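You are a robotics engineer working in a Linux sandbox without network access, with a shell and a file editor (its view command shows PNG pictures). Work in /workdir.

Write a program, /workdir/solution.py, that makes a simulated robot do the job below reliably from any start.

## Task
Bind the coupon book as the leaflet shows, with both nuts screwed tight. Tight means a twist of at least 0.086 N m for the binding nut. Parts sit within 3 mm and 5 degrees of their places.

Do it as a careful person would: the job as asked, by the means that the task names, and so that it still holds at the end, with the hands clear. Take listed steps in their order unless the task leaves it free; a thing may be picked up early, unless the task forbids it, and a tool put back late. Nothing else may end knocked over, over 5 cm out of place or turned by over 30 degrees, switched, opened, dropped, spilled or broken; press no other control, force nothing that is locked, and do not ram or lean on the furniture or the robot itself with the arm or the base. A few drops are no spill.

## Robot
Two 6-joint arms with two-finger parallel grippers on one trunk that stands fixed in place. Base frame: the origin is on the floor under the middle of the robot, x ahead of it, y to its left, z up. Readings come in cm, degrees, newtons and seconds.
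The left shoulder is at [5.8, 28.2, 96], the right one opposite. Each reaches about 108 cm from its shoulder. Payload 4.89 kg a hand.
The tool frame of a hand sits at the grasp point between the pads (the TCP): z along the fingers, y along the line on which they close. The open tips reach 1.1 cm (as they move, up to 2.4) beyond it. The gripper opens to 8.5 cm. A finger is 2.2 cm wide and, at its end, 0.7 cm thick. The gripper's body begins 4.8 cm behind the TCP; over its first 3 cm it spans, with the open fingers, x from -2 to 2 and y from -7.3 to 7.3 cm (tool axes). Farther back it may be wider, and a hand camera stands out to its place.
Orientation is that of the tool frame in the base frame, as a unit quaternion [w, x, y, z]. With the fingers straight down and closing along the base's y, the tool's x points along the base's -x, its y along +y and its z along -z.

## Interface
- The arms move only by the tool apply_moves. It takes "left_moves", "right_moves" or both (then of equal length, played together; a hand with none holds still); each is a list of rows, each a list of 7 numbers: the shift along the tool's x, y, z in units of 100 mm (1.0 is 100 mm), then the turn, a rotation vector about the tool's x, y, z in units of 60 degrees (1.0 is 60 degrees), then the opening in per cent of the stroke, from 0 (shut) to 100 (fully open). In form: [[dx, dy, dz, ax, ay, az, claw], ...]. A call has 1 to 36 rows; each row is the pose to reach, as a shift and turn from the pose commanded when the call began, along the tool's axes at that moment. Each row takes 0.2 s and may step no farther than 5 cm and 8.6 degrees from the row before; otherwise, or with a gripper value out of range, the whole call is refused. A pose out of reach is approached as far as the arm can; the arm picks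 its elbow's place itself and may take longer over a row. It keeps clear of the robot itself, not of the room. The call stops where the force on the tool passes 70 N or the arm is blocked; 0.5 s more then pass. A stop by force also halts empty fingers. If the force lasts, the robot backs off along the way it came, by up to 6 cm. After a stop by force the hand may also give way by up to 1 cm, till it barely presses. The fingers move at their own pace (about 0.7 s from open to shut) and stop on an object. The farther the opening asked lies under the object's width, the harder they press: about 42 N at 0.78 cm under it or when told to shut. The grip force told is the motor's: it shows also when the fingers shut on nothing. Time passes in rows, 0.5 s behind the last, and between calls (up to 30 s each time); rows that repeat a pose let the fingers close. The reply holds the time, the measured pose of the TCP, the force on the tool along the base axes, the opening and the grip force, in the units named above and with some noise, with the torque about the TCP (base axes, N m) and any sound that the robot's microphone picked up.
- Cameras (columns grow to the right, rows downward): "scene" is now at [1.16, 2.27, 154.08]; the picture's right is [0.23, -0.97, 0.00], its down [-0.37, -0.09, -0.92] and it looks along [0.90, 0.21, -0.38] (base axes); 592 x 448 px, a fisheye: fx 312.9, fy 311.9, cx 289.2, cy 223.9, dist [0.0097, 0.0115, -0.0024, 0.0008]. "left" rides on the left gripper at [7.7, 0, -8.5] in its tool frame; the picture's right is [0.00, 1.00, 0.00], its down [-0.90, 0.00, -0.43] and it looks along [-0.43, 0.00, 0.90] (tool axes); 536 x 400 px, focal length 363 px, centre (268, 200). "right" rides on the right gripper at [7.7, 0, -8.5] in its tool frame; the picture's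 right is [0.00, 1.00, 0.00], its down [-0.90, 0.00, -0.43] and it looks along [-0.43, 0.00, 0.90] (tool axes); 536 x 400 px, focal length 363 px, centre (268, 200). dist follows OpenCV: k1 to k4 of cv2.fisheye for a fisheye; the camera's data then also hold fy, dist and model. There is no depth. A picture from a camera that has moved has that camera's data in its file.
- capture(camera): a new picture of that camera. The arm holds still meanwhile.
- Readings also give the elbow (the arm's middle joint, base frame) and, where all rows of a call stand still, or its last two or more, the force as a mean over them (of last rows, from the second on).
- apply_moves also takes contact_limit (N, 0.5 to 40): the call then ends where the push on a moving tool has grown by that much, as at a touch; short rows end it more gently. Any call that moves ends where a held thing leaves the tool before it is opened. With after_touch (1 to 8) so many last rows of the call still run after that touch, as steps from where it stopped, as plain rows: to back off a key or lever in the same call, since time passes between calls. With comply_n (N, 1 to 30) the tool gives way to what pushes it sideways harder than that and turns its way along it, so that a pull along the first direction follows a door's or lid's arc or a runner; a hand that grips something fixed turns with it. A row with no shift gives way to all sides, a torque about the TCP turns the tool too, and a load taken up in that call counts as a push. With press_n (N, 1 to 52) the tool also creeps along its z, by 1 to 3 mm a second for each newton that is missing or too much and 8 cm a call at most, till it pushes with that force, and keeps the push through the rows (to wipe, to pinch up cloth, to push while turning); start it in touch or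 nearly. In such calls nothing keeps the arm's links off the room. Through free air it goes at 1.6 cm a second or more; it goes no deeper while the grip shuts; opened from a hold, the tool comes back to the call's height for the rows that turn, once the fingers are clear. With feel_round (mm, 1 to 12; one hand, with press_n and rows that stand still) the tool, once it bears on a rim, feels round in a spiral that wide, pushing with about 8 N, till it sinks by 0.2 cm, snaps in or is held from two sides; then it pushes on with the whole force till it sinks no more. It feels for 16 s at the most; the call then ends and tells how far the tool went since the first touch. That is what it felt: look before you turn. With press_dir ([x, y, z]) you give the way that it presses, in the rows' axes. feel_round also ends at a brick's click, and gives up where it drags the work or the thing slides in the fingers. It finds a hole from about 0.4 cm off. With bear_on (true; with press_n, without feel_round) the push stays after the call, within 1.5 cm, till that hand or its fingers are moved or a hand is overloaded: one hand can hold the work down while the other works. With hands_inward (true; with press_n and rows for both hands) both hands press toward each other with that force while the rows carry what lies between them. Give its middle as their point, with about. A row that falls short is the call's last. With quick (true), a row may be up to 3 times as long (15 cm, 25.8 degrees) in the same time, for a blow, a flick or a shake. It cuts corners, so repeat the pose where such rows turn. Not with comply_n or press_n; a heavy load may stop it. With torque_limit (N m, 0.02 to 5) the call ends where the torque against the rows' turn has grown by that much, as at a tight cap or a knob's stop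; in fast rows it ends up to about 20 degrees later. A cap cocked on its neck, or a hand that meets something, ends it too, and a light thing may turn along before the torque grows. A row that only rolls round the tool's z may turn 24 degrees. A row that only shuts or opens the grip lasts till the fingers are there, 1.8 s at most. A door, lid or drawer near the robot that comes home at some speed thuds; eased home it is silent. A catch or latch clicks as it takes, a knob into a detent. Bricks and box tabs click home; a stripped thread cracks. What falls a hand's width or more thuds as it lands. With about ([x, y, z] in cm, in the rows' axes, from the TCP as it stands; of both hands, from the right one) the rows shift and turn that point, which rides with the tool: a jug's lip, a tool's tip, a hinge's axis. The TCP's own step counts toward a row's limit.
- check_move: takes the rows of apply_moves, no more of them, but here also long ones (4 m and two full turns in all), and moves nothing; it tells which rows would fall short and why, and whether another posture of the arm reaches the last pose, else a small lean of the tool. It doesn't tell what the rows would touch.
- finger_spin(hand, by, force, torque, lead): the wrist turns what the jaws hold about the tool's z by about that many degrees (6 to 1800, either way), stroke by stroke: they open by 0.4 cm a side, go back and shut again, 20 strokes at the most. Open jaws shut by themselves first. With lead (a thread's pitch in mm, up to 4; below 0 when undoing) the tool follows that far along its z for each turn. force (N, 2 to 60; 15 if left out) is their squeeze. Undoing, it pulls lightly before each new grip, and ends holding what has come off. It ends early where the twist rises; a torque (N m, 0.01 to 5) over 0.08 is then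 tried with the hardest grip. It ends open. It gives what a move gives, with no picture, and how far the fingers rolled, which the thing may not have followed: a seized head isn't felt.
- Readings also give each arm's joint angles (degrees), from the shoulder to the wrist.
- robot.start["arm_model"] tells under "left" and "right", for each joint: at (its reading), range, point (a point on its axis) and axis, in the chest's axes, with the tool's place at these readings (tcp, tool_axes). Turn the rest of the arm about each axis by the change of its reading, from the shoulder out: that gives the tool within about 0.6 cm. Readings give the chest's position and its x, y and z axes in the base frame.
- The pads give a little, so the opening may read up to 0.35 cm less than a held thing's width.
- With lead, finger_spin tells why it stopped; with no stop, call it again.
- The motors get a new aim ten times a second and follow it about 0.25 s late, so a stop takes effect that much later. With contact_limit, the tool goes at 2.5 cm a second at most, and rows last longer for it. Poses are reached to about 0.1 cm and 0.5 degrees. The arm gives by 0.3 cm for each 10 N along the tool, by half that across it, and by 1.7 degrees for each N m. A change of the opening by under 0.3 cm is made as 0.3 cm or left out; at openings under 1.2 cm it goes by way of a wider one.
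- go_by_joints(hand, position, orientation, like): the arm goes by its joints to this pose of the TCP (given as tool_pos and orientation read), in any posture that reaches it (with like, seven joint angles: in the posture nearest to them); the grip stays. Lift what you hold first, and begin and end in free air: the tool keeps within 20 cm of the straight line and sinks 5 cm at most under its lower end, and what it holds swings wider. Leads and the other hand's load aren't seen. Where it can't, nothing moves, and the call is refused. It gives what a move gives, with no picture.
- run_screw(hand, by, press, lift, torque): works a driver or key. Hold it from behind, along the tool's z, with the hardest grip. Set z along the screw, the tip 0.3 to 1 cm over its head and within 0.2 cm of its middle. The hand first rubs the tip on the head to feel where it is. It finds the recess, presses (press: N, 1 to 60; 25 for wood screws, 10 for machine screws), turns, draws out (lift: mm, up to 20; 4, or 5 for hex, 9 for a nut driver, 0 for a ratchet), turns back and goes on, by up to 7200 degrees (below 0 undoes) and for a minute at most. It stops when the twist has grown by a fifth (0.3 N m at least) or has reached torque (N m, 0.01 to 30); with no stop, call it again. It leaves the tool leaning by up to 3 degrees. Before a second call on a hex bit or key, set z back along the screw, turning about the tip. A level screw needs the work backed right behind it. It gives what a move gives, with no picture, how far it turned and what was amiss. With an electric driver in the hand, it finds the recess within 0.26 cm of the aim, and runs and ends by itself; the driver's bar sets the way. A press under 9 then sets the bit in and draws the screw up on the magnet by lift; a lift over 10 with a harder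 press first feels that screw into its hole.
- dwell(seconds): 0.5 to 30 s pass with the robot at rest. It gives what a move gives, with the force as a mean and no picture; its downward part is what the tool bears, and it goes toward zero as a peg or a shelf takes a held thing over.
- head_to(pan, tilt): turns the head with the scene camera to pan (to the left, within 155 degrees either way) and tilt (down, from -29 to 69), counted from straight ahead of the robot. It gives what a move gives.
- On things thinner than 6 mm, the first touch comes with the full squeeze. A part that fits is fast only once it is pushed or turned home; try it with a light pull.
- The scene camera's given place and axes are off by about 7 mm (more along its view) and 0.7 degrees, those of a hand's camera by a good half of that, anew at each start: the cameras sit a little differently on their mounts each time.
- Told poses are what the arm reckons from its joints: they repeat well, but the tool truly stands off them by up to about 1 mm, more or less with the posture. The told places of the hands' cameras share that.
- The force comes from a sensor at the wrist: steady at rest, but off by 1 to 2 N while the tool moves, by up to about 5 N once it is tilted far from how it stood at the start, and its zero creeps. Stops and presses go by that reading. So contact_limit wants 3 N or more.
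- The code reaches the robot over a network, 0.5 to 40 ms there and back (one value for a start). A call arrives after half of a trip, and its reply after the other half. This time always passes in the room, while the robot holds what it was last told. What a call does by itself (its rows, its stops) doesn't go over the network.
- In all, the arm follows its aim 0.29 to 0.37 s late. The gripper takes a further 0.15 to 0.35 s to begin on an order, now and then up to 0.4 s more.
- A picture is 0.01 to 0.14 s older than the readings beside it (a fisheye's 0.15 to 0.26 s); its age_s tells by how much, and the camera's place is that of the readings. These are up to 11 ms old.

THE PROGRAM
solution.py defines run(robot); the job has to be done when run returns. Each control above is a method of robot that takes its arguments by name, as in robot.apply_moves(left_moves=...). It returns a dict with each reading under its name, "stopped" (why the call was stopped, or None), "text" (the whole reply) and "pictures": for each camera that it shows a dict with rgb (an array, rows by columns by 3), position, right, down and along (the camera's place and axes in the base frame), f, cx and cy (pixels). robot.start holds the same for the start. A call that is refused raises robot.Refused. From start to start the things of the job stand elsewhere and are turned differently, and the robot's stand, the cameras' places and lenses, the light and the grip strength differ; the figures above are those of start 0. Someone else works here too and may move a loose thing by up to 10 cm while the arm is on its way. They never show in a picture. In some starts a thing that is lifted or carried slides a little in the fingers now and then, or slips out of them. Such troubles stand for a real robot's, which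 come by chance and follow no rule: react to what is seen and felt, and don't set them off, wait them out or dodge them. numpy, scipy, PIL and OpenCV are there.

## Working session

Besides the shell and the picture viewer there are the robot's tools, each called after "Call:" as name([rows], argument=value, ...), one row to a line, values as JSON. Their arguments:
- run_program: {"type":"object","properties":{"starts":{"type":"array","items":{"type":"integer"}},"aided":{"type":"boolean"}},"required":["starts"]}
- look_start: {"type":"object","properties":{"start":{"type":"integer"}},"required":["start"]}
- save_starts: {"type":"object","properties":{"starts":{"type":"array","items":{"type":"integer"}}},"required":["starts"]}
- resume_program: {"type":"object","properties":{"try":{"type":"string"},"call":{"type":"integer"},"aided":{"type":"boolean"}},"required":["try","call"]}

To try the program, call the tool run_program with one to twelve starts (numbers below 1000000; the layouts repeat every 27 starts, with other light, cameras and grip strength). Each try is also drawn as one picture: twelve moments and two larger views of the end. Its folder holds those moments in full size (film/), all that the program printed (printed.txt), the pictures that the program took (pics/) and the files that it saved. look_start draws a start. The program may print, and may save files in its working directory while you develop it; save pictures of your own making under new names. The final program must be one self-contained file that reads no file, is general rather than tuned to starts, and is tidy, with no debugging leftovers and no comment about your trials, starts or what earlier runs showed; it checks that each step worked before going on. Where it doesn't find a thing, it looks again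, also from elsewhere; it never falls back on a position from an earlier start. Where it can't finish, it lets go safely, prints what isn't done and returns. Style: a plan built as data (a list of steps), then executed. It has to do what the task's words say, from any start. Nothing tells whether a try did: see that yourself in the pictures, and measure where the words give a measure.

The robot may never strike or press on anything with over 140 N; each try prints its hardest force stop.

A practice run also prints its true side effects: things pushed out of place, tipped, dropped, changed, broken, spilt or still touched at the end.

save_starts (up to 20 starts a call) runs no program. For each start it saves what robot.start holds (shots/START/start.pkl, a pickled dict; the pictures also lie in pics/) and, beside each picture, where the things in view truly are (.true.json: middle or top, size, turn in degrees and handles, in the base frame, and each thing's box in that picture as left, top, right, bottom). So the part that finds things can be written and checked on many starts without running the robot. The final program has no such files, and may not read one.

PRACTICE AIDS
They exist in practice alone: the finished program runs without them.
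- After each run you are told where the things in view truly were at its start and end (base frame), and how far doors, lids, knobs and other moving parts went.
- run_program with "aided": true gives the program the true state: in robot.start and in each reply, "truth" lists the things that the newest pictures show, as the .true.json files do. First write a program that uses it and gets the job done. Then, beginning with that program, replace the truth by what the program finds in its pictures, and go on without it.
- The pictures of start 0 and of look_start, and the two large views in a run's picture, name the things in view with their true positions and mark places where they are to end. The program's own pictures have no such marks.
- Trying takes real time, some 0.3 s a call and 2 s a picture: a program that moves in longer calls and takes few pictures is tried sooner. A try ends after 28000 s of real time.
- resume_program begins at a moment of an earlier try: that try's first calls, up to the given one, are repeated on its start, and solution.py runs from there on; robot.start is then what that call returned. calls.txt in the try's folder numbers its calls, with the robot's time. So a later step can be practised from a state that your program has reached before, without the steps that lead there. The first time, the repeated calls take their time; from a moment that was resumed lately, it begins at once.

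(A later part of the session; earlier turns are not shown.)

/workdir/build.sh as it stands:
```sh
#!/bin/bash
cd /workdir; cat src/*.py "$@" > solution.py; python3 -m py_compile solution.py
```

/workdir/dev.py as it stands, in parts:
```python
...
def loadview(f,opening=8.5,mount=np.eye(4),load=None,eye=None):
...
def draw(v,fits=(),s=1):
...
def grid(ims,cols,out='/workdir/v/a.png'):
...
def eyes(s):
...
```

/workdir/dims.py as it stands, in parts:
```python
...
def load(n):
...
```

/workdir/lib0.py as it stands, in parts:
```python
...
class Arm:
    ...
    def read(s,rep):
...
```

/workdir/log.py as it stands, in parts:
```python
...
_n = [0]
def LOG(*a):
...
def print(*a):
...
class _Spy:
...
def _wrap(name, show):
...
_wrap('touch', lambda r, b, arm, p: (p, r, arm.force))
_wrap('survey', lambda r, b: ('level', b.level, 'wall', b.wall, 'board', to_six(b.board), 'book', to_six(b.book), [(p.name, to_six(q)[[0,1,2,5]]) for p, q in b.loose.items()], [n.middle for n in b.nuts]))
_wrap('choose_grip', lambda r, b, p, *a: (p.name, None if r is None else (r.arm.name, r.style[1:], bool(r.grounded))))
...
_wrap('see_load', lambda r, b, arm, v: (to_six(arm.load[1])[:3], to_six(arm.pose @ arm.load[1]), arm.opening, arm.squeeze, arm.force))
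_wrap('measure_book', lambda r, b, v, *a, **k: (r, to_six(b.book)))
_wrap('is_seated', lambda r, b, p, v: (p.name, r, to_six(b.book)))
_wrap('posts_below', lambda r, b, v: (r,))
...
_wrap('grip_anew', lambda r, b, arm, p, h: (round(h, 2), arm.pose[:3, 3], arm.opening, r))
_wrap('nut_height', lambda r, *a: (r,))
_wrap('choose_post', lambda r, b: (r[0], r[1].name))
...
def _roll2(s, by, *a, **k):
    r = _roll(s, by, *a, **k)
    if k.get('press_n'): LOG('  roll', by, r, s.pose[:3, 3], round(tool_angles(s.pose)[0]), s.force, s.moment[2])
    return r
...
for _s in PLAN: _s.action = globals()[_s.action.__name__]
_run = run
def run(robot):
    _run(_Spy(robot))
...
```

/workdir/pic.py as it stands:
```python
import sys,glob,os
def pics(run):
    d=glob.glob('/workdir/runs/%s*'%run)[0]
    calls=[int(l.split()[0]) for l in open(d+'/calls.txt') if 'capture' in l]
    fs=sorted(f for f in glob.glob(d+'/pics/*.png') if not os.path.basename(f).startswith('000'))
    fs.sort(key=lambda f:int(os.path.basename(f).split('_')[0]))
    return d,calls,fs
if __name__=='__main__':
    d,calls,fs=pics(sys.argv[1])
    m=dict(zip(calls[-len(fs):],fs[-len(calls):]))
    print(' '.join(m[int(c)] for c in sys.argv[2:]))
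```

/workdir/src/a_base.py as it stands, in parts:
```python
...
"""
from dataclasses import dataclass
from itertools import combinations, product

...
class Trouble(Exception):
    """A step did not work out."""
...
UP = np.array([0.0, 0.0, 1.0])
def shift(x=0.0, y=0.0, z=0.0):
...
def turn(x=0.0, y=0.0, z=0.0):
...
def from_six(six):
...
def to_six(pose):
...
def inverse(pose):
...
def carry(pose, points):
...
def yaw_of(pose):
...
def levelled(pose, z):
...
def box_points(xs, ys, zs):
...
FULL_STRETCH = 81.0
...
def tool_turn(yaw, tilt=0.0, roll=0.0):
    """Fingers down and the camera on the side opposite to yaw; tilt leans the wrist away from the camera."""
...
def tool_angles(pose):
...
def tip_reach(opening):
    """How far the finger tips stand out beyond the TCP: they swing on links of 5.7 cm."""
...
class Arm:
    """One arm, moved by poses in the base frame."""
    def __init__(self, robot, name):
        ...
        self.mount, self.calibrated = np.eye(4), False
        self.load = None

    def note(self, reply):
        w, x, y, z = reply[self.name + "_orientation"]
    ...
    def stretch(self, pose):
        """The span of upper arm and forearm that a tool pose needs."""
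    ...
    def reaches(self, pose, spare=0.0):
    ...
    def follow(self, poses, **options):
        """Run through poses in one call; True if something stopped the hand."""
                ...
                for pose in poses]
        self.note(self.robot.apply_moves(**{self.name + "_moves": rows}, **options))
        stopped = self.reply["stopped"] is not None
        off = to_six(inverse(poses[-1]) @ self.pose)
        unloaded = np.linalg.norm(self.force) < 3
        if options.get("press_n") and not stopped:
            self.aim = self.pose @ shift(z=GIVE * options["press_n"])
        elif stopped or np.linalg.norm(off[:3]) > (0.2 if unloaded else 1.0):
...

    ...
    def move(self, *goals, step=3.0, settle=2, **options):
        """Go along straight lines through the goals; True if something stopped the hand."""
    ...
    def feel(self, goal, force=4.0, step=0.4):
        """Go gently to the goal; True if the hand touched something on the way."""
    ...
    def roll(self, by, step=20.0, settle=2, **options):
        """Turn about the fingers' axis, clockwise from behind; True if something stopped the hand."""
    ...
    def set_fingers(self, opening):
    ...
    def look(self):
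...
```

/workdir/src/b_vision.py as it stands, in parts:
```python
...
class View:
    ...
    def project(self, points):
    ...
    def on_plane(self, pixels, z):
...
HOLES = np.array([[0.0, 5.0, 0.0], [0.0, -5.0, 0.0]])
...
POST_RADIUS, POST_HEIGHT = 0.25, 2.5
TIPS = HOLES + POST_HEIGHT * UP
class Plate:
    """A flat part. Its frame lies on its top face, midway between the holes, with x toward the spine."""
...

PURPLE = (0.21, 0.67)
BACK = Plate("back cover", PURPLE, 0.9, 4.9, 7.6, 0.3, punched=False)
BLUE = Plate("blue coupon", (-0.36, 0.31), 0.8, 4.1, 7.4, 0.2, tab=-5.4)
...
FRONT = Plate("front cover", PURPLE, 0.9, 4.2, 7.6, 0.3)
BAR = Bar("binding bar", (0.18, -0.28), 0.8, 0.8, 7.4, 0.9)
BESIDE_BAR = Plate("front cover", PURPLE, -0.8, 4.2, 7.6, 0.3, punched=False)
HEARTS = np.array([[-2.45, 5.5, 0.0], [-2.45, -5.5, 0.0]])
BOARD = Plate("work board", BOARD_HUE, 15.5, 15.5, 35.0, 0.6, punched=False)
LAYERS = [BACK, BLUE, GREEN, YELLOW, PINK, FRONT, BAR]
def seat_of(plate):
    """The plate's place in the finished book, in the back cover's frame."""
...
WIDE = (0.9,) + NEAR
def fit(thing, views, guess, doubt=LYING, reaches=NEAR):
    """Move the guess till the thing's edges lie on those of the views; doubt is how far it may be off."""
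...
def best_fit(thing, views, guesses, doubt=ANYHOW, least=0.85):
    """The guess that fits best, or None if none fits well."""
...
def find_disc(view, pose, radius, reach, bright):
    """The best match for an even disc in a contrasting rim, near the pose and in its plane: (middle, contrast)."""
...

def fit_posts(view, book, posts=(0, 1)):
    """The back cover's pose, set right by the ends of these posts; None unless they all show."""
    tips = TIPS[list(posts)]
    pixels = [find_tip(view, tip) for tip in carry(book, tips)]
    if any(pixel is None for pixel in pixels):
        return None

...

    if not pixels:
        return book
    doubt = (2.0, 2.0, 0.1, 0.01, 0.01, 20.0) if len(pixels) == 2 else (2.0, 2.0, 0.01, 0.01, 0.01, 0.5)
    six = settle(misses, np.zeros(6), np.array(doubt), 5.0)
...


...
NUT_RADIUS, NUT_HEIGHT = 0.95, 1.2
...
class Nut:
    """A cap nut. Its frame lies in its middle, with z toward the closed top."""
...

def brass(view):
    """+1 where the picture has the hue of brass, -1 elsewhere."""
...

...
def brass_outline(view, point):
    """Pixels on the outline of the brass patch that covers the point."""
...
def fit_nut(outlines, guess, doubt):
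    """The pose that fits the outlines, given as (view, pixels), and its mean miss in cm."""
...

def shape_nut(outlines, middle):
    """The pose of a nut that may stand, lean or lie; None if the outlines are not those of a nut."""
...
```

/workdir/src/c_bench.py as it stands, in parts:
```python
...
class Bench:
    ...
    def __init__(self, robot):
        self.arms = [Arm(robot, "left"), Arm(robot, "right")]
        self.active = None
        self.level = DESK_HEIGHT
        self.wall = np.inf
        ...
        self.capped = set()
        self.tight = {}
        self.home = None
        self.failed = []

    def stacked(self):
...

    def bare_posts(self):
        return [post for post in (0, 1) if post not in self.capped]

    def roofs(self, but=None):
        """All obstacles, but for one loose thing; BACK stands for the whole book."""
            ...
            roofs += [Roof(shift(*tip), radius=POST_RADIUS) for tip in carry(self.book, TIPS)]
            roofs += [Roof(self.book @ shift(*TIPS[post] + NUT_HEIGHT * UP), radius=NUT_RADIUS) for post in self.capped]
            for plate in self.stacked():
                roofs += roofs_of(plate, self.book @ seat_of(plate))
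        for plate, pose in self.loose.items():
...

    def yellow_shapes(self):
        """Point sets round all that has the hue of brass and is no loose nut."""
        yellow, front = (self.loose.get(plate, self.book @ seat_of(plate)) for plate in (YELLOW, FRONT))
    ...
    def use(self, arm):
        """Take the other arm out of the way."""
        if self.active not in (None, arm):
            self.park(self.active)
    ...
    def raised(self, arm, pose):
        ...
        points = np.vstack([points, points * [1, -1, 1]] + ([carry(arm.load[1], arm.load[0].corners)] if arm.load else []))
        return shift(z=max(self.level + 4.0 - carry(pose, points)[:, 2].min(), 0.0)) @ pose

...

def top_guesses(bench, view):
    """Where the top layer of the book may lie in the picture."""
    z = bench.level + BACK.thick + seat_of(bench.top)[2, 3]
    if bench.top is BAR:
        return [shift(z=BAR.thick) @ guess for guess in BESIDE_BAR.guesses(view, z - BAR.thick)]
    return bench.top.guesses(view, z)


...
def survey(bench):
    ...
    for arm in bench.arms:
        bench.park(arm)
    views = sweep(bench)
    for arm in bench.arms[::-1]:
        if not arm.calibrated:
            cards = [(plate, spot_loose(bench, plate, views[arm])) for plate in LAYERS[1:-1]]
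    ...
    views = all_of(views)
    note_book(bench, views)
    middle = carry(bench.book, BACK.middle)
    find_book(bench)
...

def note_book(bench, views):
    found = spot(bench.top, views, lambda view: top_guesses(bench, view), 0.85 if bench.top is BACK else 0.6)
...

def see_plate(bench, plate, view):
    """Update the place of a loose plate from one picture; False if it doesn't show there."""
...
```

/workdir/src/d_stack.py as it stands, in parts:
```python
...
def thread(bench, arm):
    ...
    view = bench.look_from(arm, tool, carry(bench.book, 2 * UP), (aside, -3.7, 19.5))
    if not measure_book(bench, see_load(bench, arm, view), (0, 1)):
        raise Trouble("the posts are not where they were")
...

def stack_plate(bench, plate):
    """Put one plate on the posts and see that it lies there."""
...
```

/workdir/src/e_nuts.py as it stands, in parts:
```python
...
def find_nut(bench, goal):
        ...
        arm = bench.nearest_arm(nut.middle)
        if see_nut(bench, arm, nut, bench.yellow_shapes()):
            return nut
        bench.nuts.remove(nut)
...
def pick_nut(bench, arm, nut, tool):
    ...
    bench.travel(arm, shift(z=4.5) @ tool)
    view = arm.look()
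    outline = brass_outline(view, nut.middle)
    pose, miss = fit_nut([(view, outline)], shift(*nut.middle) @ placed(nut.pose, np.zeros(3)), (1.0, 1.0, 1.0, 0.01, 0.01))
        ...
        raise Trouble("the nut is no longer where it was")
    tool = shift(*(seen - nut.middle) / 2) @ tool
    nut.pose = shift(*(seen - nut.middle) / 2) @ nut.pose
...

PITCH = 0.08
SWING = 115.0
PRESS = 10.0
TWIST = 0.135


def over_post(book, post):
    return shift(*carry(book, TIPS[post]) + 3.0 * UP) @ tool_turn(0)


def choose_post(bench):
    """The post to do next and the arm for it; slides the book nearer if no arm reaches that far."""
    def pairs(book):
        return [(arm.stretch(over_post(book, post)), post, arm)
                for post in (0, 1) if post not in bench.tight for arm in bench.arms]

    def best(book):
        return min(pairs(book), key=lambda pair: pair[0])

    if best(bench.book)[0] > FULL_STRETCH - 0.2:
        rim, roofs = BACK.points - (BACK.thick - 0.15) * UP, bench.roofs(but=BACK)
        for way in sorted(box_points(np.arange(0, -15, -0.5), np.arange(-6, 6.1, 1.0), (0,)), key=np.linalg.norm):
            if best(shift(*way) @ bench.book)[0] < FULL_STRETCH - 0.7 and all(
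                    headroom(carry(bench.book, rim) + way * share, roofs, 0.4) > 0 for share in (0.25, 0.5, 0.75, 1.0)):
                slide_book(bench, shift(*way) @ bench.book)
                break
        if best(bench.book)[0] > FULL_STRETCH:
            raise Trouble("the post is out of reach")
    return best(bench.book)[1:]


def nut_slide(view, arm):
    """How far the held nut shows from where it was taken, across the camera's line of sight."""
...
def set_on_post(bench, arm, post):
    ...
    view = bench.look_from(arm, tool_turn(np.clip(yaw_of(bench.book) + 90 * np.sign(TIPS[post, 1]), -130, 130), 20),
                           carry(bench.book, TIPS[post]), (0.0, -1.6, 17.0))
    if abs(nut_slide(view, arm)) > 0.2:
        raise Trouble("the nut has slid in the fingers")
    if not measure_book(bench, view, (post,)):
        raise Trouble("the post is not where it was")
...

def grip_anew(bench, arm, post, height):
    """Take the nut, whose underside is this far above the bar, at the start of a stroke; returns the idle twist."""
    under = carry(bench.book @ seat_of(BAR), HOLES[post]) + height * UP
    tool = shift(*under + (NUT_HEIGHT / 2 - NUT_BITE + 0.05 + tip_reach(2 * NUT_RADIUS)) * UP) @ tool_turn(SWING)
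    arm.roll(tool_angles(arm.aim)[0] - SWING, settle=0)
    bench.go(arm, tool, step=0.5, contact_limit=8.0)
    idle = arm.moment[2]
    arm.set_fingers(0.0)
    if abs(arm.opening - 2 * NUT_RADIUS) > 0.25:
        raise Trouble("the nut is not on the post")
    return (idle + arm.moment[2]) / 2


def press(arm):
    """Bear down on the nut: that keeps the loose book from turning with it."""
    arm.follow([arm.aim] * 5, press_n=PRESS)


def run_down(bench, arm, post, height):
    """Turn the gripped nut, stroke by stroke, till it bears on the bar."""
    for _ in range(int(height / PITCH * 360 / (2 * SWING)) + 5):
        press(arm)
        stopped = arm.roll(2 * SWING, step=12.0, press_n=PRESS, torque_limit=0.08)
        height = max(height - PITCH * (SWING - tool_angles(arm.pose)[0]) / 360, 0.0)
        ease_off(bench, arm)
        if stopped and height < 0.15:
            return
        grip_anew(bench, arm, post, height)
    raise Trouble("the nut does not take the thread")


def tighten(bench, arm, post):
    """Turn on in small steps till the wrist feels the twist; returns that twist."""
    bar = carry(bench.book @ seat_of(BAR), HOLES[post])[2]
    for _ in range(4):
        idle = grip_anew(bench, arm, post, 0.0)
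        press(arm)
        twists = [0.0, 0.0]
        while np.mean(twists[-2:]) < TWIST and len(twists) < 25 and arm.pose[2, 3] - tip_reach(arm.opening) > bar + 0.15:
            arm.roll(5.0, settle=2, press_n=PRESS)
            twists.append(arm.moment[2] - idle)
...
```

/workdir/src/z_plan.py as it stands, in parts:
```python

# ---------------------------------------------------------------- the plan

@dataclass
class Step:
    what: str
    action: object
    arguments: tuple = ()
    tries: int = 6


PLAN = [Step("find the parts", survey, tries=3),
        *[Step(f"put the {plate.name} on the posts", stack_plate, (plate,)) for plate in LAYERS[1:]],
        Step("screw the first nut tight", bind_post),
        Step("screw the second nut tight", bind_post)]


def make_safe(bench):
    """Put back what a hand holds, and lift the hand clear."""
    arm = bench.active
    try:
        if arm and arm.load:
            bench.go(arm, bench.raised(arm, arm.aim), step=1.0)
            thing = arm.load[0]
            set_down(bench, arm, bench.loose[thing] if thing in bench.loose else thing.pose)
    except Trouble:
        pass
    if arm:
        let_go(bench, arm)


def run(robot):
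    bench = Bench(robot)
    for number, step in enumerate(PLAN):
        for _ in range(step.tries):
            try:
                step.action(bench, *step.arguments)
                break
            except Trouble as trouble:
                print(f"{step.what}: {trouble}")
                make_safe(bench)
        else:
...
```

```bash
cd /workdir && cat > t5.py <<'E'
from dev import *
import pic
d,calls,fs=pic.pics('017'); m=dict(zip(calls,fs))
mount=from_six([0.28,0,0.98,0.33,0.04,0.07]); eye=eyes(3)['right']
ims=[]
for c,book in ((298,[81.0,-4.95,74.9,0,0,-3.3]),(319,[81.0,-4.95,74.9,0,0,-3.3]),(479,[81.0,-4.95,74.9,0,0,-3.3])):
    v=loadview(m[c],8.5 if c!=319 else 1.8,mount,eye=eye); book=from_six(book)
    for th,seat in ((BAR,seat_of(BAR)),(FRONT,seat_of(FRONT))):
        f=fit(th,[v],book@seat,(5,5,.2,.3,.3,30),WIDE); print(c,th.name,f.quality,to_six(f.pose@inverse(seat))); ims.append(draw(v,[f],1.5))
grid(ims,2)
E
python3 t5.py
```

```text
298 binding bar 0.7543859649122807 [81.04 -4.99 74.82  0.01 -0.   -3.3 ]
298 front cover 0.37254901960784315 [81.   -4.96 74.9  -0.    0.   -3.2 ]
319 binding bar 0.875 [81.01 -4.98 74.94  0.01 -0.01 -3.3 ]
319 front cover 0.3472222222222222 [80.96 -5.35 74.9  -0.   -0.   -3.28]
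479 binding bar 0.5614035087719298 [81.02 -4.94 74.9  -0.   -0.   -3.27]
479 front cover 0.3883495145631068 [80.99 -4.95 74.9  -0.    0.   -3.21]
```

View /workdir/v/a.png

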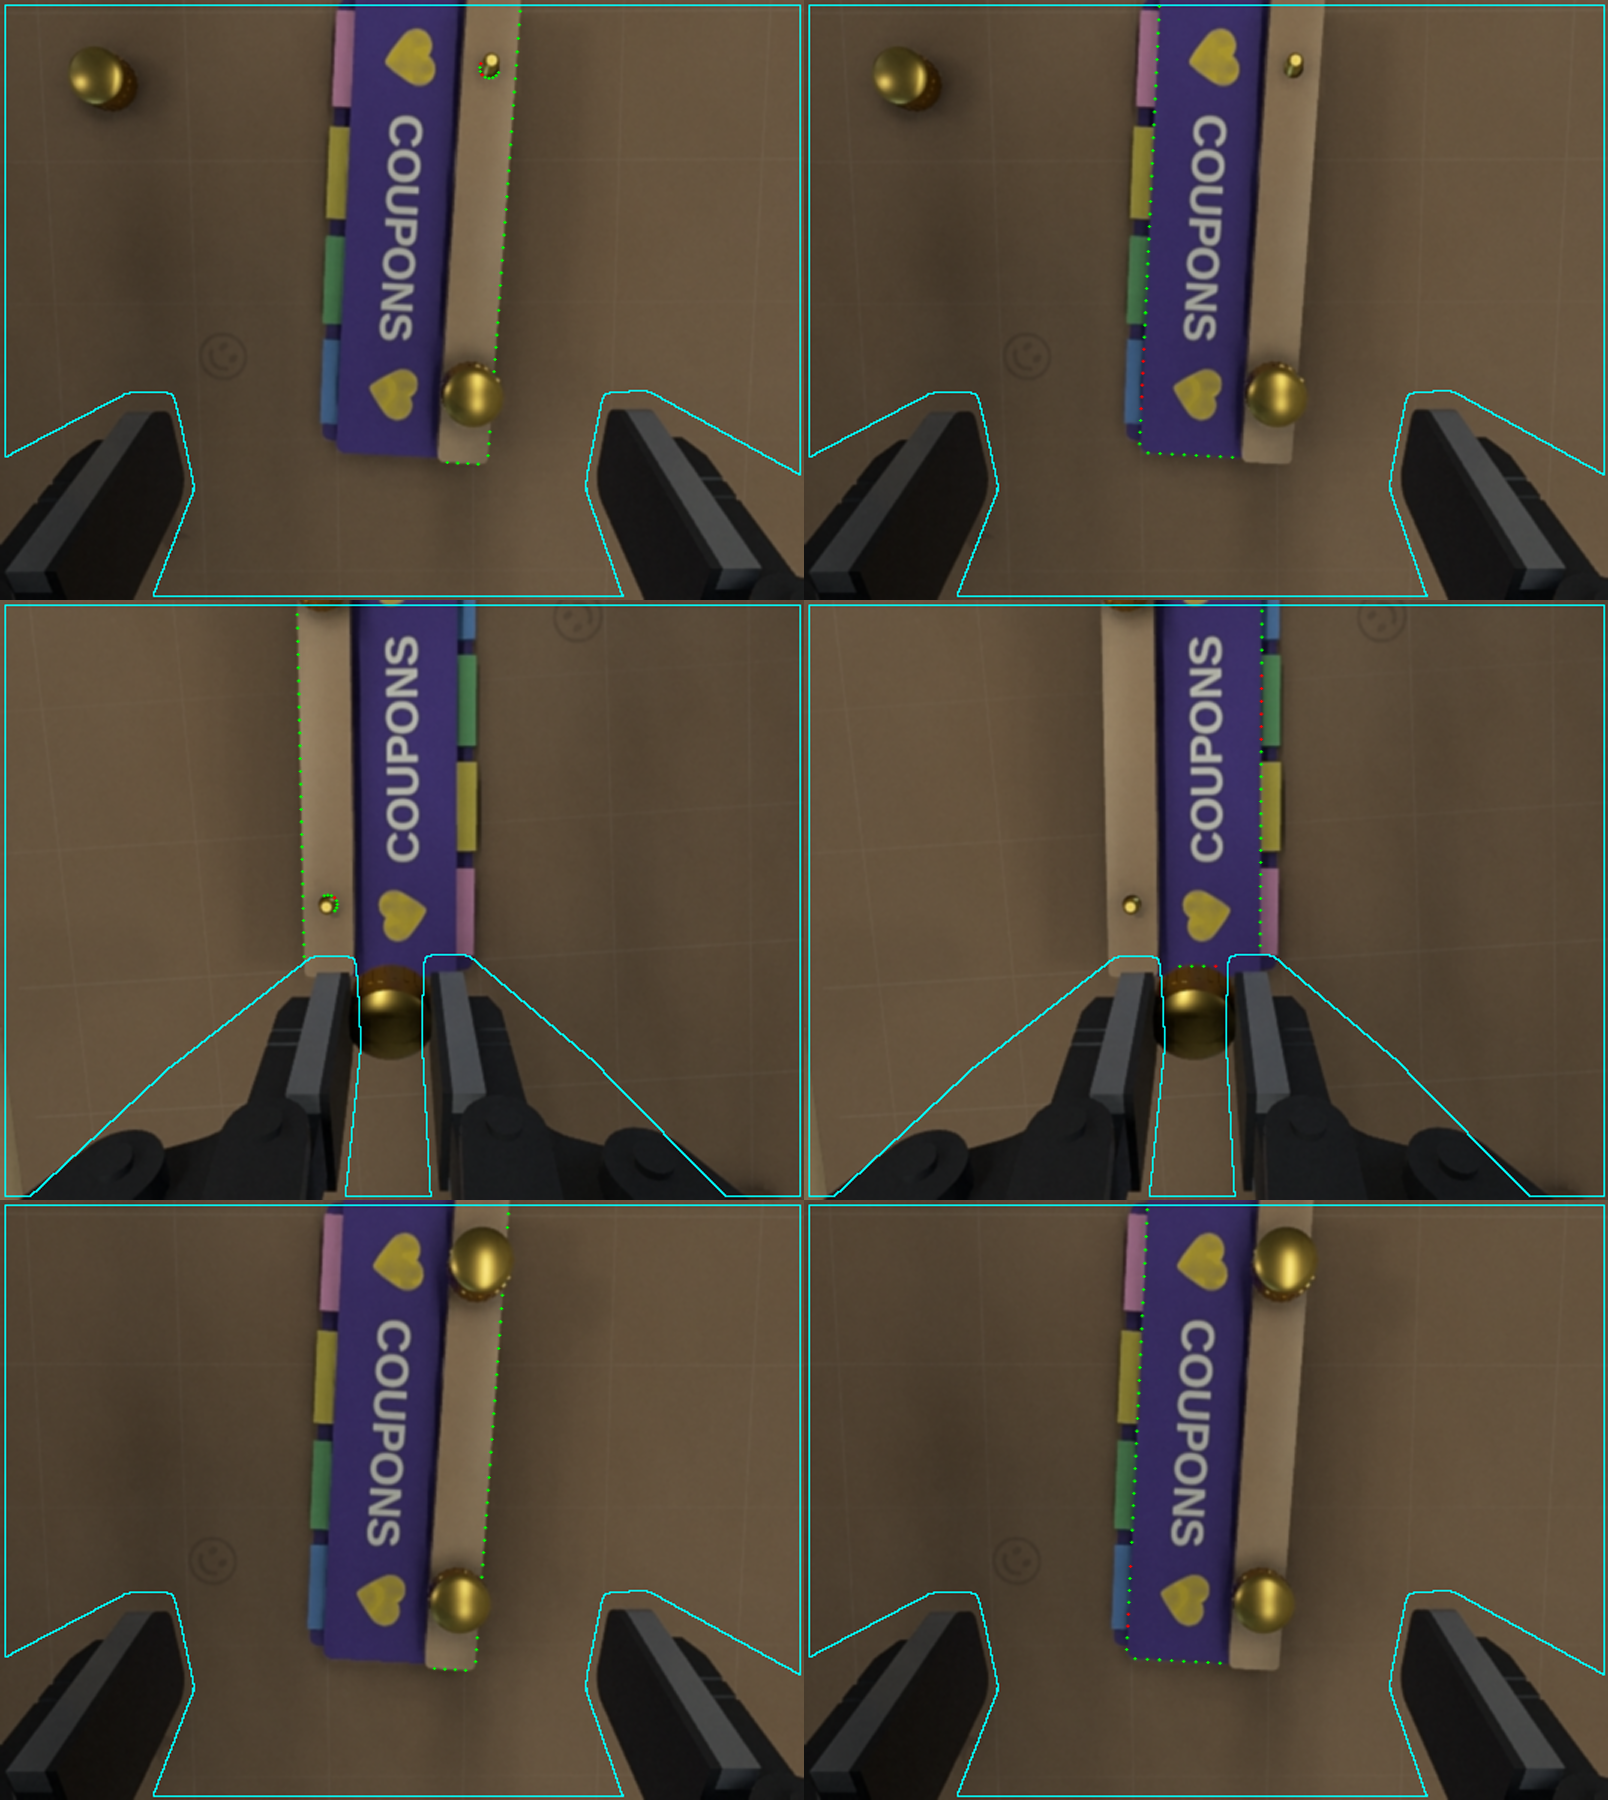

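```bash
cd /workdir && python3 - <<'E'
import re
def sub(f, old, new, count=1):
    s=open(f).read(); assert old in s, (f, old); open(f,'w').write(s.replace(old,new,count))
A,B,C,D,N,Z=['src/'+x for x in ('a_base.py','b_vision.py','c_bench.py','d_stack.py','e_nuts.py','z_plan.py')]

sub(A,'from dataclasses import dataclass\n','from contextlib import suppress\nfrom dataclasses import dataclass\n')
sub(A,'''        self.load = None

    def note''','''        self.strength = 0.0
        self.load = None

    def note''')
sub(A,'''        self.note(self.robot.apply_moves(**{self.name + "_moves": rows}, **options))
''','''        try:
            self.note(self.robot.apply_moves(**{self.name + "_moves": rows}, **options))
        except self.robot.Refused as refusal:
            self.aim = self.pose
            raise Trouble(f"a move was refused: {refusal}") from refusal
''')

sub(B,'''PURPLE = (0.21, 0.67)
''','''class Bound(Plate):
    """The bar on the front cover, in the bar's frame, with those edges of both that no nut can hide."""

    def __init__(self, bar, cover):
        super().__init__("book", cover.hue, -bar.fore, cover.fore, cover.half, cover.thick, punched=False)
        self.bar = bar
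        self.strip = Plate("book", cover.hue, -bar.fore, cover.fore, cover.half, cover.thick, punched=False)
        of_cover = self.points[:, 0] < -bar.fore - 0.6
        of_bar = np.abs(np.abs(bar.points[:, 1]) - HOLES[0, 1]) > 1.5
        self.points = np.vstack([self.points[of_cover] - bar.thick * UP, bar.points[of_bar]])
        self.normals = np.vstack([self.normals[of_cover], bar.normals[of_bar]])
        self.on_hole = np.zeros(len(self.points), bool)

    def likeness(self, view):
        return np.maximum(self.strip.likeness(view), self.bar.likeness(view))

    def guesses(self, view, z, cell=0.25):
        return [shift(z=self.bar.thick) @ guess for guess in self.strip.guesses(view, z - self.bar.thick, cell)]


PURPLE = (0.21, 0.67)
''')
sub(B,'BESIDE_BAR = Plate("front cover", PURPLE, -0.8, 4.2, 7.6, 0.3, punched=False)\n','BOUND = Bound(BAR, FRONT)\n')
sub(B,'''def fit_posts(view, book, posts=(0, 1)):
    """The back cover's pose, set right by the ends of these posts; None unless they all show."""
    tips = TIPS[list(posts)]
''','''def fit_posts(view, book, posts=(0, 1)):
    """The back cover's pose, set right by the ends of these posts; None unless they all show."""
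    if not posts:
        return book
    tips = TIPS[list(posts)]
''')
sub(B,'''    if not pixels:
        return book
    doubt = (2.0''','''    doubt = (2.0''')
sub(B,'''def shape_nut(''','''def find_cap(view, pose):
    """Where the middle of a nut shows that is expected at this pose; None if none shows there."""
    outline = brass_outline(view, pose[:3, 3])
    if len(outline) < 18:
        return None
    found, miss = fit_nut([(view, outline)], pose, (1.0, 1.0, 1.0, 0.01, 0.01))
    seen = view.on_plane(view.project(found[:3, 3]), pose[2, 3])
    return seen if miss < 0.07 and np.linalg.norm(seen - pose[:3, 3]) < 0.5 else None


def shape_nut(''')
sub(B,'''def brass(view):''','''def seat_of_nut(post):
    """The place of a nut that is screwed down, in the back cover's frame."""
    return seat_of(BAR) @ shift(*HOLES[post] + NUT_HEIGHT / 2 * UP)


def brass(view):''')

sub(C,'''        self.tight = {}
        self.home = None
        self.failed = []
''','''        self.tight = set()
        self.home = None
        self.failed = []
        self.unsure = False
''')
sub(C,'''    def bare_posts(self):
        return [post for post in (0, 1) if post not in self.capped]

''','')
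sub(C,'''    def yellow_shapes(self):
        """Point sets round all that has the hue of brass and is no loose nut."""''','''    def yellow_shapes(self, but=None):
        """Point sets round all that has the hue of brass and is neither a loose nut nor the nut on that post."""''')
sub(C,'for post in self.capped]\n\n    def use','for post in self.capped - {but}]\n\n    def use')
sub(C,'self.level + 4.0 - carry','self.level + 4.5 - carry')
sub(C,'''def top_guesses(bench, view):
    """Where the top layer of the book may lie in the picture."""
    z = bench.level + BACK.thick + seat_of(bench.top)[2, 3]
    if bench.top is BAR:
        return [shift(z=BAR.thick) @ guess for guess in BESIDE_BAR.guesses(view, z - BAR.thick)]
    return bench.top.guesses(view, z)
''','''def face_of(top):
    """What shows of a book with this layer on top."""
    return BOUND if top is BAR else top


def top_guesses(bench, view, top):
    """Where the top layer of the book may lie in the picture."""
    return face_of(top).guesses(view, bench.level + BACK.thick + seat_of(top)[2, 3])
''')
sub(C,'''        bench.park(arm)
    views = sweep(bench)''','''        bench.park(arm)
        arm.set_fingers(0.0)
        arm.strength = arm.squeeze
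    views = sweep(bench)''')
sub(C,'    note_book(bench, views)\n    middle','    note_book(bench, views, BACK)\n    middle')
s=open(C).read(); a=s.index('def note_book'); b=s.index('def see_plate')
s=s[:a]+'''def note_book(bench, views, top):
    found = spot(face_of(top), views, lambda view: top_guesses(bench, view, top), 0.85 if top is BACK else 0.7)
    if found is None:
        raise Trouble("the book is not in sight")
    bench.book = levelled(found.pose, found.pose[2, 3]) @ inverse(seat_of(top))


def measure_book(bench, view, posts, top, anywhere=False):
    """Put the book where its top layer and these posts show, bare or with a nut; False if they don't."""
    seat = seat_of(top)
    for guess in [bench.book @ seat] + (top_guesses(bench, view, top) if anywhere else []):
        found = best_fit(face_of(top), [view], [guess], (5.0, 5.0, 0.2, 0.3, 0.3, 30.0), least=0.6)
        if found is None:
            continue
        rough = levelled(found.pose, found.pose[2, 3]) @ inverse(seat)
        capped = {post for post in posts if top is BAR and find_cap(view, rough @ seat_of_nut(post)) is not None}
        bare = set(posts) - capped
        book = fit_posts(view, rough, sorted(bare))
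        if book is None and top is BACK:
            book = fit_posts(view, rough @ shift(BACK.spine - BACK.fore) @ turn(z=180))
        if book is not None and not bare & bench.tight:
            bench.book, bench.capped = book, (bench.capped | capped) - bare
            return True
    return False


def look_at_book(bench, top, arm=None, distance=19.0):
    middle = carry(bench.book @ seat_of(top), BACK.middle)
    return bench.look_at(arm or bench.nearest_arm(middle), middle, distance)


def find_book(bench, arm=None, top=None):
    """Look for the book where it was, then from higher up, then all over the desk."""
    top, believed = top or bench.top, bench.book
    with suppress(Trouble):
        for distance in (19.0, 32.0, 22.0, None, 19.0):
            if distance is None:
                note_book(bench, all_of(sweep(bench)), top)
                continue
            view, posts = look_at_book(bench, top, arm, distance), (0, 1) if distance < 25 else ()
            if measure_book(bench, view, posts, top, anywhere=True) and posts:
                return view
    bench.book = believed
    raise Trouble("the book is not in sight")


'''+s[b:]
open(C,'w').write(s)

sub(D,'measure_book(bench, see_load(bench, arm, view), (0, 1))','measure_book(bench, see_load(bench, arm, view), (0, 1), bench.top)')
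s=open(D).read(); a=s.index('def stack_plate')
s=s[:a]+'''def seated_after_all(bench, plate):
    """Find the book anew after trouble; True if the plate lies in its place on it."""
    if is_seated(bench, plate, look_at_book(bench, plate)):
        return True
    for top in (bench.top, plate):
        with suppress(Trouble):
            return is_seated(bench, plate, find_book(bench, top=top))
    return False


def stack_plate(bench, plate):
    """Put one plate on the posts and see that it lies there."""
    if not (bench.unsure and seated_after_all(bench, plate)):
        arm = pick_plate(bench, plate)
        thread(bench, arm)
        bench.loose[plate] = bench.book @ seat_of(plate)
        if not is_seated(bench, plate, look_at_book(bench, plate, arm)):
            raise Trouble(f"the {plate.name} does not lie on the posts")
    bench.loose.pop(plate, None)
    bench.top = plate


def slide_book(bench, goal):
    """Take the book by the middle of its bar and slide it over the board."""
    options = []
    for arm, end, tilt in product(bench.arms, (1, -1), (0, 15, 30, 45)):
        grip = seat_of(BAR) @ grip_pose(BAR, end, tilt, 0.0, 0.0, BAR.thick - 0.25)[0]
        tools = [bench.book @ grip, goal @ grip]
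        if all(arm.reaches(tool) and hand_room(tool, BAR.spine + BAR.fore, bench.fixtures) > 0 for tool in tools):
            spare = FULL_STRETCH - max(arm.stretch(tool) for tool in tools)
            options.append((0.02 * tilt + 0.4 * max(3 - spare, 0) + 0.5 * (arm is not bench.active), arm, grip))
    if not options:
        raise Trouble("no hand can slide the book")
    _, arm, grip = min(options, key=lambda option: option[0])
    find_book(bench, arm)
    arm.asked = BAR.spine + BAR.fore + 2 * GAP
    bench.travel(arm, shift(z=4.0) @ bench.book @ grip)
    close_on(bench, arm, bench.book @ grip, BAR.spine + BAR.fore, False, BAR.name)
    held = inverse(arm.pose) @ bench.book
    bench.go(arm, levelled(goal, bench.book[2, 3]) @ inverse(held), step=0.4)
    bench.book = levelled(arm.pose @ held, bench.book[2, 3])
    let_go(bench, arm)
    find_book(bench, arm)
'''
open(D,'w').write(s)

sub(N,'''        if see_nut(bench, arm, nut, bench.yellow_shapes()):
            return nut''','''        if see_nut(bench, arm, nut, bench.yellow_shapes()) and nut.middle[2] < bench.level + POST_HEIGHT:
            return nut''')
s=open(N).read(); a=s.index('    view = arm.look()\n    outline'); b=s.index('    tool = shift(*(seen')
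s=s[:a]+'''    seen = find_cap(arm.look(), nut.pose)
    if seen is None:
        raise Trouble("the nut is no longer where it was")
'''+s[b:]
a=s.index('PITCH = 0.08')
s=s[:a]+'''PITCH = 0.08
SWING = 115.0
TWIST = 0.135
LEAST_TWIST = 0.098


def over_post(book, post):
    return shift(*carry(book, TIPS[post]) + 3.0 * UP) @ tool_turn(0)


def choose_post(bench):
    """The post to do next and the arm for it; slides the book nearer if no arm reaches that far."""
    def pairs(book, spare):
        return [(post, arm) for post in {0, 1} - bench.tight for arm in bench.arms
                if arm.reaches(over_post(book, post), spare)]

    if not pairs(bench.book, 0.2):
        rim, roofs = BACK.points - (BACK.thick - 0.15) * UP, bench.roofs(but=BACK)
        for way in sorted(box_points(np.arange(0, -15, -0.5), np.arange(-6, 6.1, 1.0), (0,)), key=np.linalg.norm):
            if pairs(shift(*way) @ bench.book, 0.7) and all(
                    headroom(carry(bench.book, rim) + way * share, roofs, 0.4) > 0 for share in (0.25, 0.5, 0.75, 1.0)):
                slide_book(bench, shift(*way) @ bench.book)
                break
    if not pairs(bench.book, 0.0):
        raise Trouble("the post is out of reach")
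    return min(pairs(bench.book, 0.0),
               key=lambda pair: pair[1].stretch(over_post(bench.book, pair[0])) - 4 * min(pair[1].strength, 23.0))


'''+s[s.index('def nut_slide'):s.index('def grip_anew')]+'''def grip_anew(bench, arm, post, height):
    """Take the nut, this far above its seat, at the start of a stroke; returns the wrist's idle twist."""
    middle = (bench.book @ seat_of_nut(post))[:3, 3] + height * UP
    tool = shift(*middle + (0.05 - NUT_BITE + tip_reach(2 * NUT_RADIUS)) * UP) @ tool_turn(SWING)
    arm.asked = 2 * (NUT_RADIUS + GAP)
    if np.linalg.norm(arm.aim[:3, 3] - tool[:3, 3]) > 2.0:
        bench.travel(bench.use(arm), shift(z=1.5) @ tool)
    else:
        arm.roll(tool_angles(arm.aim)[0] - SWING, settle=0)
    idle = arm.moment[2]
    if arm.move(tool, step=0.5, contact_limit=8.0):
        raise Trouble("the fingers met something beside the nut")
    idle = (idle + arm.moment[2]) / 2
    arm.set_fingers(0.0)
    if abs(arm.opening - 2 * NUT_RADIUS) > 0.25:
        raise Trouble("the nut is not on the post")
    return idle


def run_down(bench, arm, post, height, press):
    """Turn the gripped nut, stroke by stroke, till it bears on the bar; the press keeps the book from turning."""
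    for stroke in range(int(height / PITCH * 360 / (2 * SWING)) + 3):
        if stroke:
            grip_anew(bench, arm, post, height)
        arm.follow([arm.aim] * 5, press_n=press)
        stopped = arm.roll(2 * SWING, step=12.0, press_n=press, torque_limit=0.07)
        height = max(height - PITCH * (SWING - tool_angles(arm.pose)[0]) / 360, 0.0)
        ease_off(bench, arm)
        if stopped and height < 0.15:
            return


def feel_twist(bench, arm, post, press):
    """One stroke in small steps, till the wrist feels the full twist; returns the twist at each step."""
    idle, twists = grip_anew(bench, arm, post, 0.0), [0.0] * 3
    bar = (bench.book @ seat_of(BAR))[2, 3]
    arm.follow([arm.aim] * 5, press_n=press)
    while np.mean(twists[-3:]) < TWIST and len(twists) < 24:
        arm.roll(5.0, settle=3, press_n=press)
        if arm.pose[2, 3] - tip_reach(arm.opening) < bar + 0.12:
            break
        twists.append(arm.moment[2] - idle)
    ease_off(bench, arm)
    return twists


def tighten(bench, arm, post, press):
    """Returns the twist reached; weak fingers slip short of the full one and have to work the nut on."""
    for stroke in range(8):
        twists = feel_twist(bench, arm, post, press)
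        if np.mean(twists[-3:]) >= TWIST:
            return np.mean(twists[-3:])
        if stroke >= 2 and np.mean(sorted(twists)[-6:]) >= LEAST_TWIST:
            return np.mean(sorted(twists)[-6:])
        before = bench.book
        find_book(bench, arm)
        if abs(yaw_of(inverse(before) @ bench.book)) > 10:
            press += 3.0
    raise Trouble("the nut does not get tight")


def nut_height(bench, arm, post):
    """How far above its seat the nut on this post sits, by pictures."""
    seat = bench.book @ seat_of_nut(post)
    nut = Nut(shift(z=0.2) @ seat)
    if not see_nut(bench, arm, nut, bench.yellow_shapes(but=post)) or np.linalg.norm(nut.middle[:2] - seat[:2, 3]) > 0.5:
        raise Trouble("the nut is not on the post")
    return max(nut.middle[2] - seat[2, 3], 0.0)


def bind_post(bench):
    """Put a nut on one post and screw it tight."""
    if bench.unsure:
        find_book(bench)
    bench.home = bench.book if bench.home is None else bench.home
    post, arm = choose_post(bench)
    if post in bench.capped:
        height = nut_height(bench, arm, post)
        grip_anew(bench, arm, post, height)
    else:
        fetch_nut(bench, arm, carry(bench.book, TIPS[post]))
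        set_on_post(bench, arm, post)
        height = POST_HEIGHT - seat_of(BAR)[2, 3]
    press = float(np.clip(0.42 * arm.strength, 6.0, 14.0))
    run_down(bench, arm, post, height, press)
    twist = tighten(bench, arm, post, press)
    find_book(bench, arm)
    if nut_height(bench, arm, post) > 0.25:
        raise Trouble("the nut does not sit on the bar")
    bench.tight.add(post)
    print(f"A nut is tight, with a twist of {twist:.3f} N m.")


def bring_home(bench):
    """Slide the book back if the screwing has shifted it."""
    if bench.unsure:
        find_book(bench)
    for _ in range(3):
        if np.linalg.norm(carry(bench.book, BACK.outline) - carry(bench.home, BACK.outline), axis=1)[:].max() < 0.25:
            return
        slide_book(bench, bench.home)
    raise Trouble("the book does not come to its place")
'''
s=s.replace('if not measure_book(bench, view, (post,)):','if not measure_book(bench, view, (post,), BAR) or post in bench.capped:')
s=s.replace("np.linalg.norm(carry(bench.book, BACK.outline) - carry(bench.home, BACK.outline), axis=1)[:].max() < 0.25","np.abs(carry(inverse(bench.home) @ bench.book, HOLES) - HOLES)[:, :2].max() < 0.2")
open(N,'w').write(s)

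open(Z,'w').write('''

# ---------------------------------------------------------------- the plan

@dataclass
class Step:
    what: str
    action: object
    arguments: tuple = ()
    tries: int = 8


PLAN = [Step("find the parts", survey, tries=3),
        *[Step(f"put the {plate.name} on the posts", stack_plate, (plate,)) for plate in LAYERS[1:]],
        Step("screw the first nut tight", bind_post),
        Step("screw the second nut tight", bind_post),
        Step("leave the book where it lay", bring_home, tries=2)]


def make_safe(bench):
    """Put back what the working hand holds, or else set it down where it is, and lift the hand clear."""
    arm = bench.active
    with suppress(Trouble):
        if arm.load:
            thing = arm.load[0]
            bench.go(arm, bench.raised(arm, arm.aim), step=1.0)
            set_down(bench, arm, bench.loose[thing] if thing in bench.loose else thing.pose)
    with suppress(Trouble):
        if arm.load:
            arm.feel(shift(z=bench.level - arm.aim[2, 3]) @ arm.aim, force=3.0)
        let_go(bench, arm)


def carry_out(bench, step):
    """Try a step till it works; False if it never does."""
    for attempt in range(step.tries):
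        bench.unsure = attempt > 0
        try:
            step.action(bench, *step.arguments)
            return True
        except Trouble as trouble:
            print(f"Trying to {step.what}: {trouble}.")
            make_safe(bench)
    return False


def run(robot):
    bench = Bench(robot)
    for number, step in enumerate(PLAN):
        if not carry_out(bench, step):
            print("Not done: " + "; ".join(left.what for left in PLAN[number:]) + ".")
            break
    for arm in bench.arms:
        with suppress(Trouble):
            bench.park(arm)
''')
sub(C,'        self.active = None\n','        self.active = self.arms[0]\n')
sub(C,'        if self.active not in (None, arm):','        if self.active is not arm:')

L='log.py'
sub(L,"_wrap('nut_height'","_wrap('feel_twist', lambda r, b, arm, p, press: (round(press, 1), np.array(r[3:]), arm.pose[:3, 3]))\n_wrap('slide_book', lambda r, b, g: (to_six(g), to_six(b.book)))\n_wrap('find_cap', lambda r, v, p: (None if r is None else r - p[:3, 3],))\n_wrap('nut_height'")
sub(L,"    if k.get('press_n'): LOG","    if k.get('press_n') and by > 6: LOG")
sub(L,"(r, to_six(b.book)))\n_wrap('is_seated'","(r, to_six(b.book), b.capped))\n_wrap('is_seated'")
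sub(L,"('level', b.level,","([a.strength for a in b.arms], 'level', round(b.level, 2),")
sub(L,"_run = run\n",'''def _enc(o):
    if isinstance(o, Plate): return ('G', [k for k, v in globals().items() if v is o and k.isupper()][0])
    if isinstance(o, Arm): return ('A', o.name)
    if isinstance(o, (Roof, Nut)): return ('O', type(o).__name__, _enc(o.__dict__))
    if isinstance(o, np.ndarray): return ('N', o.tolist())
    if isinstance(o, dict): return ('D', [(_enc(k), _enc(v)) for k, v in o.items()])
    if isinstance(o, (list, tuple, set)): return (type(o).__name__, [_enc(x) for x in o])
    return ('V', o.item() if isinstance(o, np.generic) else o)
def _dump(b, step):
    arms = {a.name: _enc({k: v for k, v in a.__dict__.items() if k not in ('robot', 'reply')}) for a in b.arms}
    open('state_%d.txt' % _n[0], 'w').write(repr((PLAN.index(step), arms, _enc(b.__dict__))))
    LOG('STEP', step.what)
_carry_out = carry_out
def carry_out(b, step):
    _dump(b, step); return _carry_out(b, step)
_run = run
''')
open('rs.py','w').write('''
def restore(robot):
    number, arms, state = STATE
    made = {n: Arm.__new__(Arm) for n in arms}
    def dec(e):
        k = e[0]
        if k == 'G': return globals()[e[1]]
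        if k == 'A': return made[e[1]]
        if k == 'O':
            o = globals()[e[1]].__new__(globals()[e[1]]); o.__dict__.update(dec(e[2])); return o
        if k == 'N': return np.array(e[1])
        if k == 'D': return {dec(a): dec(b) for a, b in e[1]}
        if k == 'V': return e[1]
        return {'list': list, 'tuple': tuple, 'set': set}[k](dec(x) for x in e[1])
    for n, a in made.items(): a.__dict__.update(dec(arms[n])); a.robot = robot
    b = Bench.__new__(Bench); b.__dict__.update(dec(state)); _n[0] = CALL
    return b, number
def finish(b, first, last=99):
    for step in PLAN[first:last]:
        if not carry_out(b, step): print('Not done', step.what); break
    for arm in b.arms: b.park(arm)
def run(robot):
    finish(*restore(_Spy(robot)))
''')
open('resume.sh','w').write('''#!/bin/bash
# resume.sh RUN_DIR_PREFIX CALL [extra files]
cd /workdir; r=$1; c=$2; shift 2
(echo "inf = float('inf')"; echo "CALL = $c"; echo -n "STATE = "; cat runs/$r*/state_$c.txt; echo) > /tmp/state.py
./build.sh log.py /tmp/state.py rs.py "$@"
''')
E
chmod +x resume.sh; ./build.sh log.py && cat > t5.py <<'E'
from dev import *
import pic
d,calls,fs=pic.pics('017'); m=dict(zip(calls,fs))
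mount=from_six([0.28,0,0.98,0.33,0.04,0.07]); eye=eyes(3)['right']
class B: pass
for c in (202,217,298,319,479,481,483):
    v=loadview(m[c],8.5 if c not in (217,319) else 1.8,mount,eye=eye)
    for off in ((0,0,0),(1.5,-2,20)):
        b=B(); b.level=74.6; b.book=from_six([81.0+off[0],-4.95+off[1],74.9,0,0,-3.3*(c>220)+off[2]]); b.capped=set(); b.tight=set()
        posts={217:(1,),319:(0,),481:()}.get(c,(0,1)); t=time.time()
        r=measure_book(b,v,posts,BAR,anywhere=True)
        f=fit(BOUND,[v],b.book@seat_of(BAR))
        print(c,r,to_six(b.book),b.capped,'q %.2f'%f.quality,'%.1fs'%(time.time()-t))
E
python3 t5.py
```

```text
202 True [80.72 -4.92 74.94 -0.    0.   -0.02] set() q 0.92 0.2s
202 True [80.72 -4.92 74.93 -0.    0.   -0.01] set() q 0.92 0.3s
217 True [80.7  -4.94 74.95  0.   -0.   -0.02] set() q 0.94 0.2s
217 True [80.74 -9.63 74.94 -0.    0.   -0.  ] set() q 0.75 0.3s
298 True [81.   -4.98 74.98  0.   -0.   -3.25] {1} q 0.89 0.2s
298 True [81.   -4.98 74.98  0.   -0.   -3.25] {1} q 0.89 0.3s
319 False [81.   -4.95 74.9   0.    0.   -3.3 ] set() q 0.92 0.4s
319 False [82.5  -6.95 74.9   0.    0.   16.7 ] set() q 0.18 0.4s
479 True [81.   -4.92 74.96  0.    0.   -3.26] {0, 1} q 0.94 0.2s
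479 True [81.   -4.92 74.96  0.    0.   -3.26] {0, 1} q 0.94 0.3s
481 True [81.02 -4.96 74.89  0.    0.   -3.27] set() q 0.98 0.3s
481 True [81.02 -4.96 74.89  0.    0.   -3.27] set() q 0.98 0.3s
483 True [81.01 -4.99 74.84  0.    0.   -3.21] {0, 1} q 0.95 0.2s
483 True [81.01 -4.99 74.84  0.    0.   -3.21] {0, 1} q 0.95 0.3s
```

```bash
cd /workdir && cat >> t5.py <<'E'
v=loadview(m[319],1.8,mount,eye=eye); book=from_six([81.0,-4.95,74.9,0,0,-3.3])
f=best_fit(BOUND,[v],[book@seat_of(BAR)],(5,5,.2,.3,.3,30),.6); print(to_six(f.pose),f.quality)
print(find_cap(v,book@seat_of_nut(0)), find_disc(v,shift(*carry(book,TIPS[0])),.17,.21,True))
grid([draw(v,[f],2)],1)
E
python3 t5.py | tail -2
```

```text
[80.98 -5.36 76.99  0.04  0.01 -3.26] 0.9019607843137255
None (array([81.29,  0.06, 77.4 ]), np.float32(4.185185))
```

```bash
cd /workdir && sed -i 's/carry(bench.book, TIPS\[post\]), (0.0, -1.6, 17.0))/carry(bench.book, TIPS[post]), (0.0, -3.0, 17.0))/' src/e_nuts.py && ./build.sh log.py
```

```text
(no output)
```

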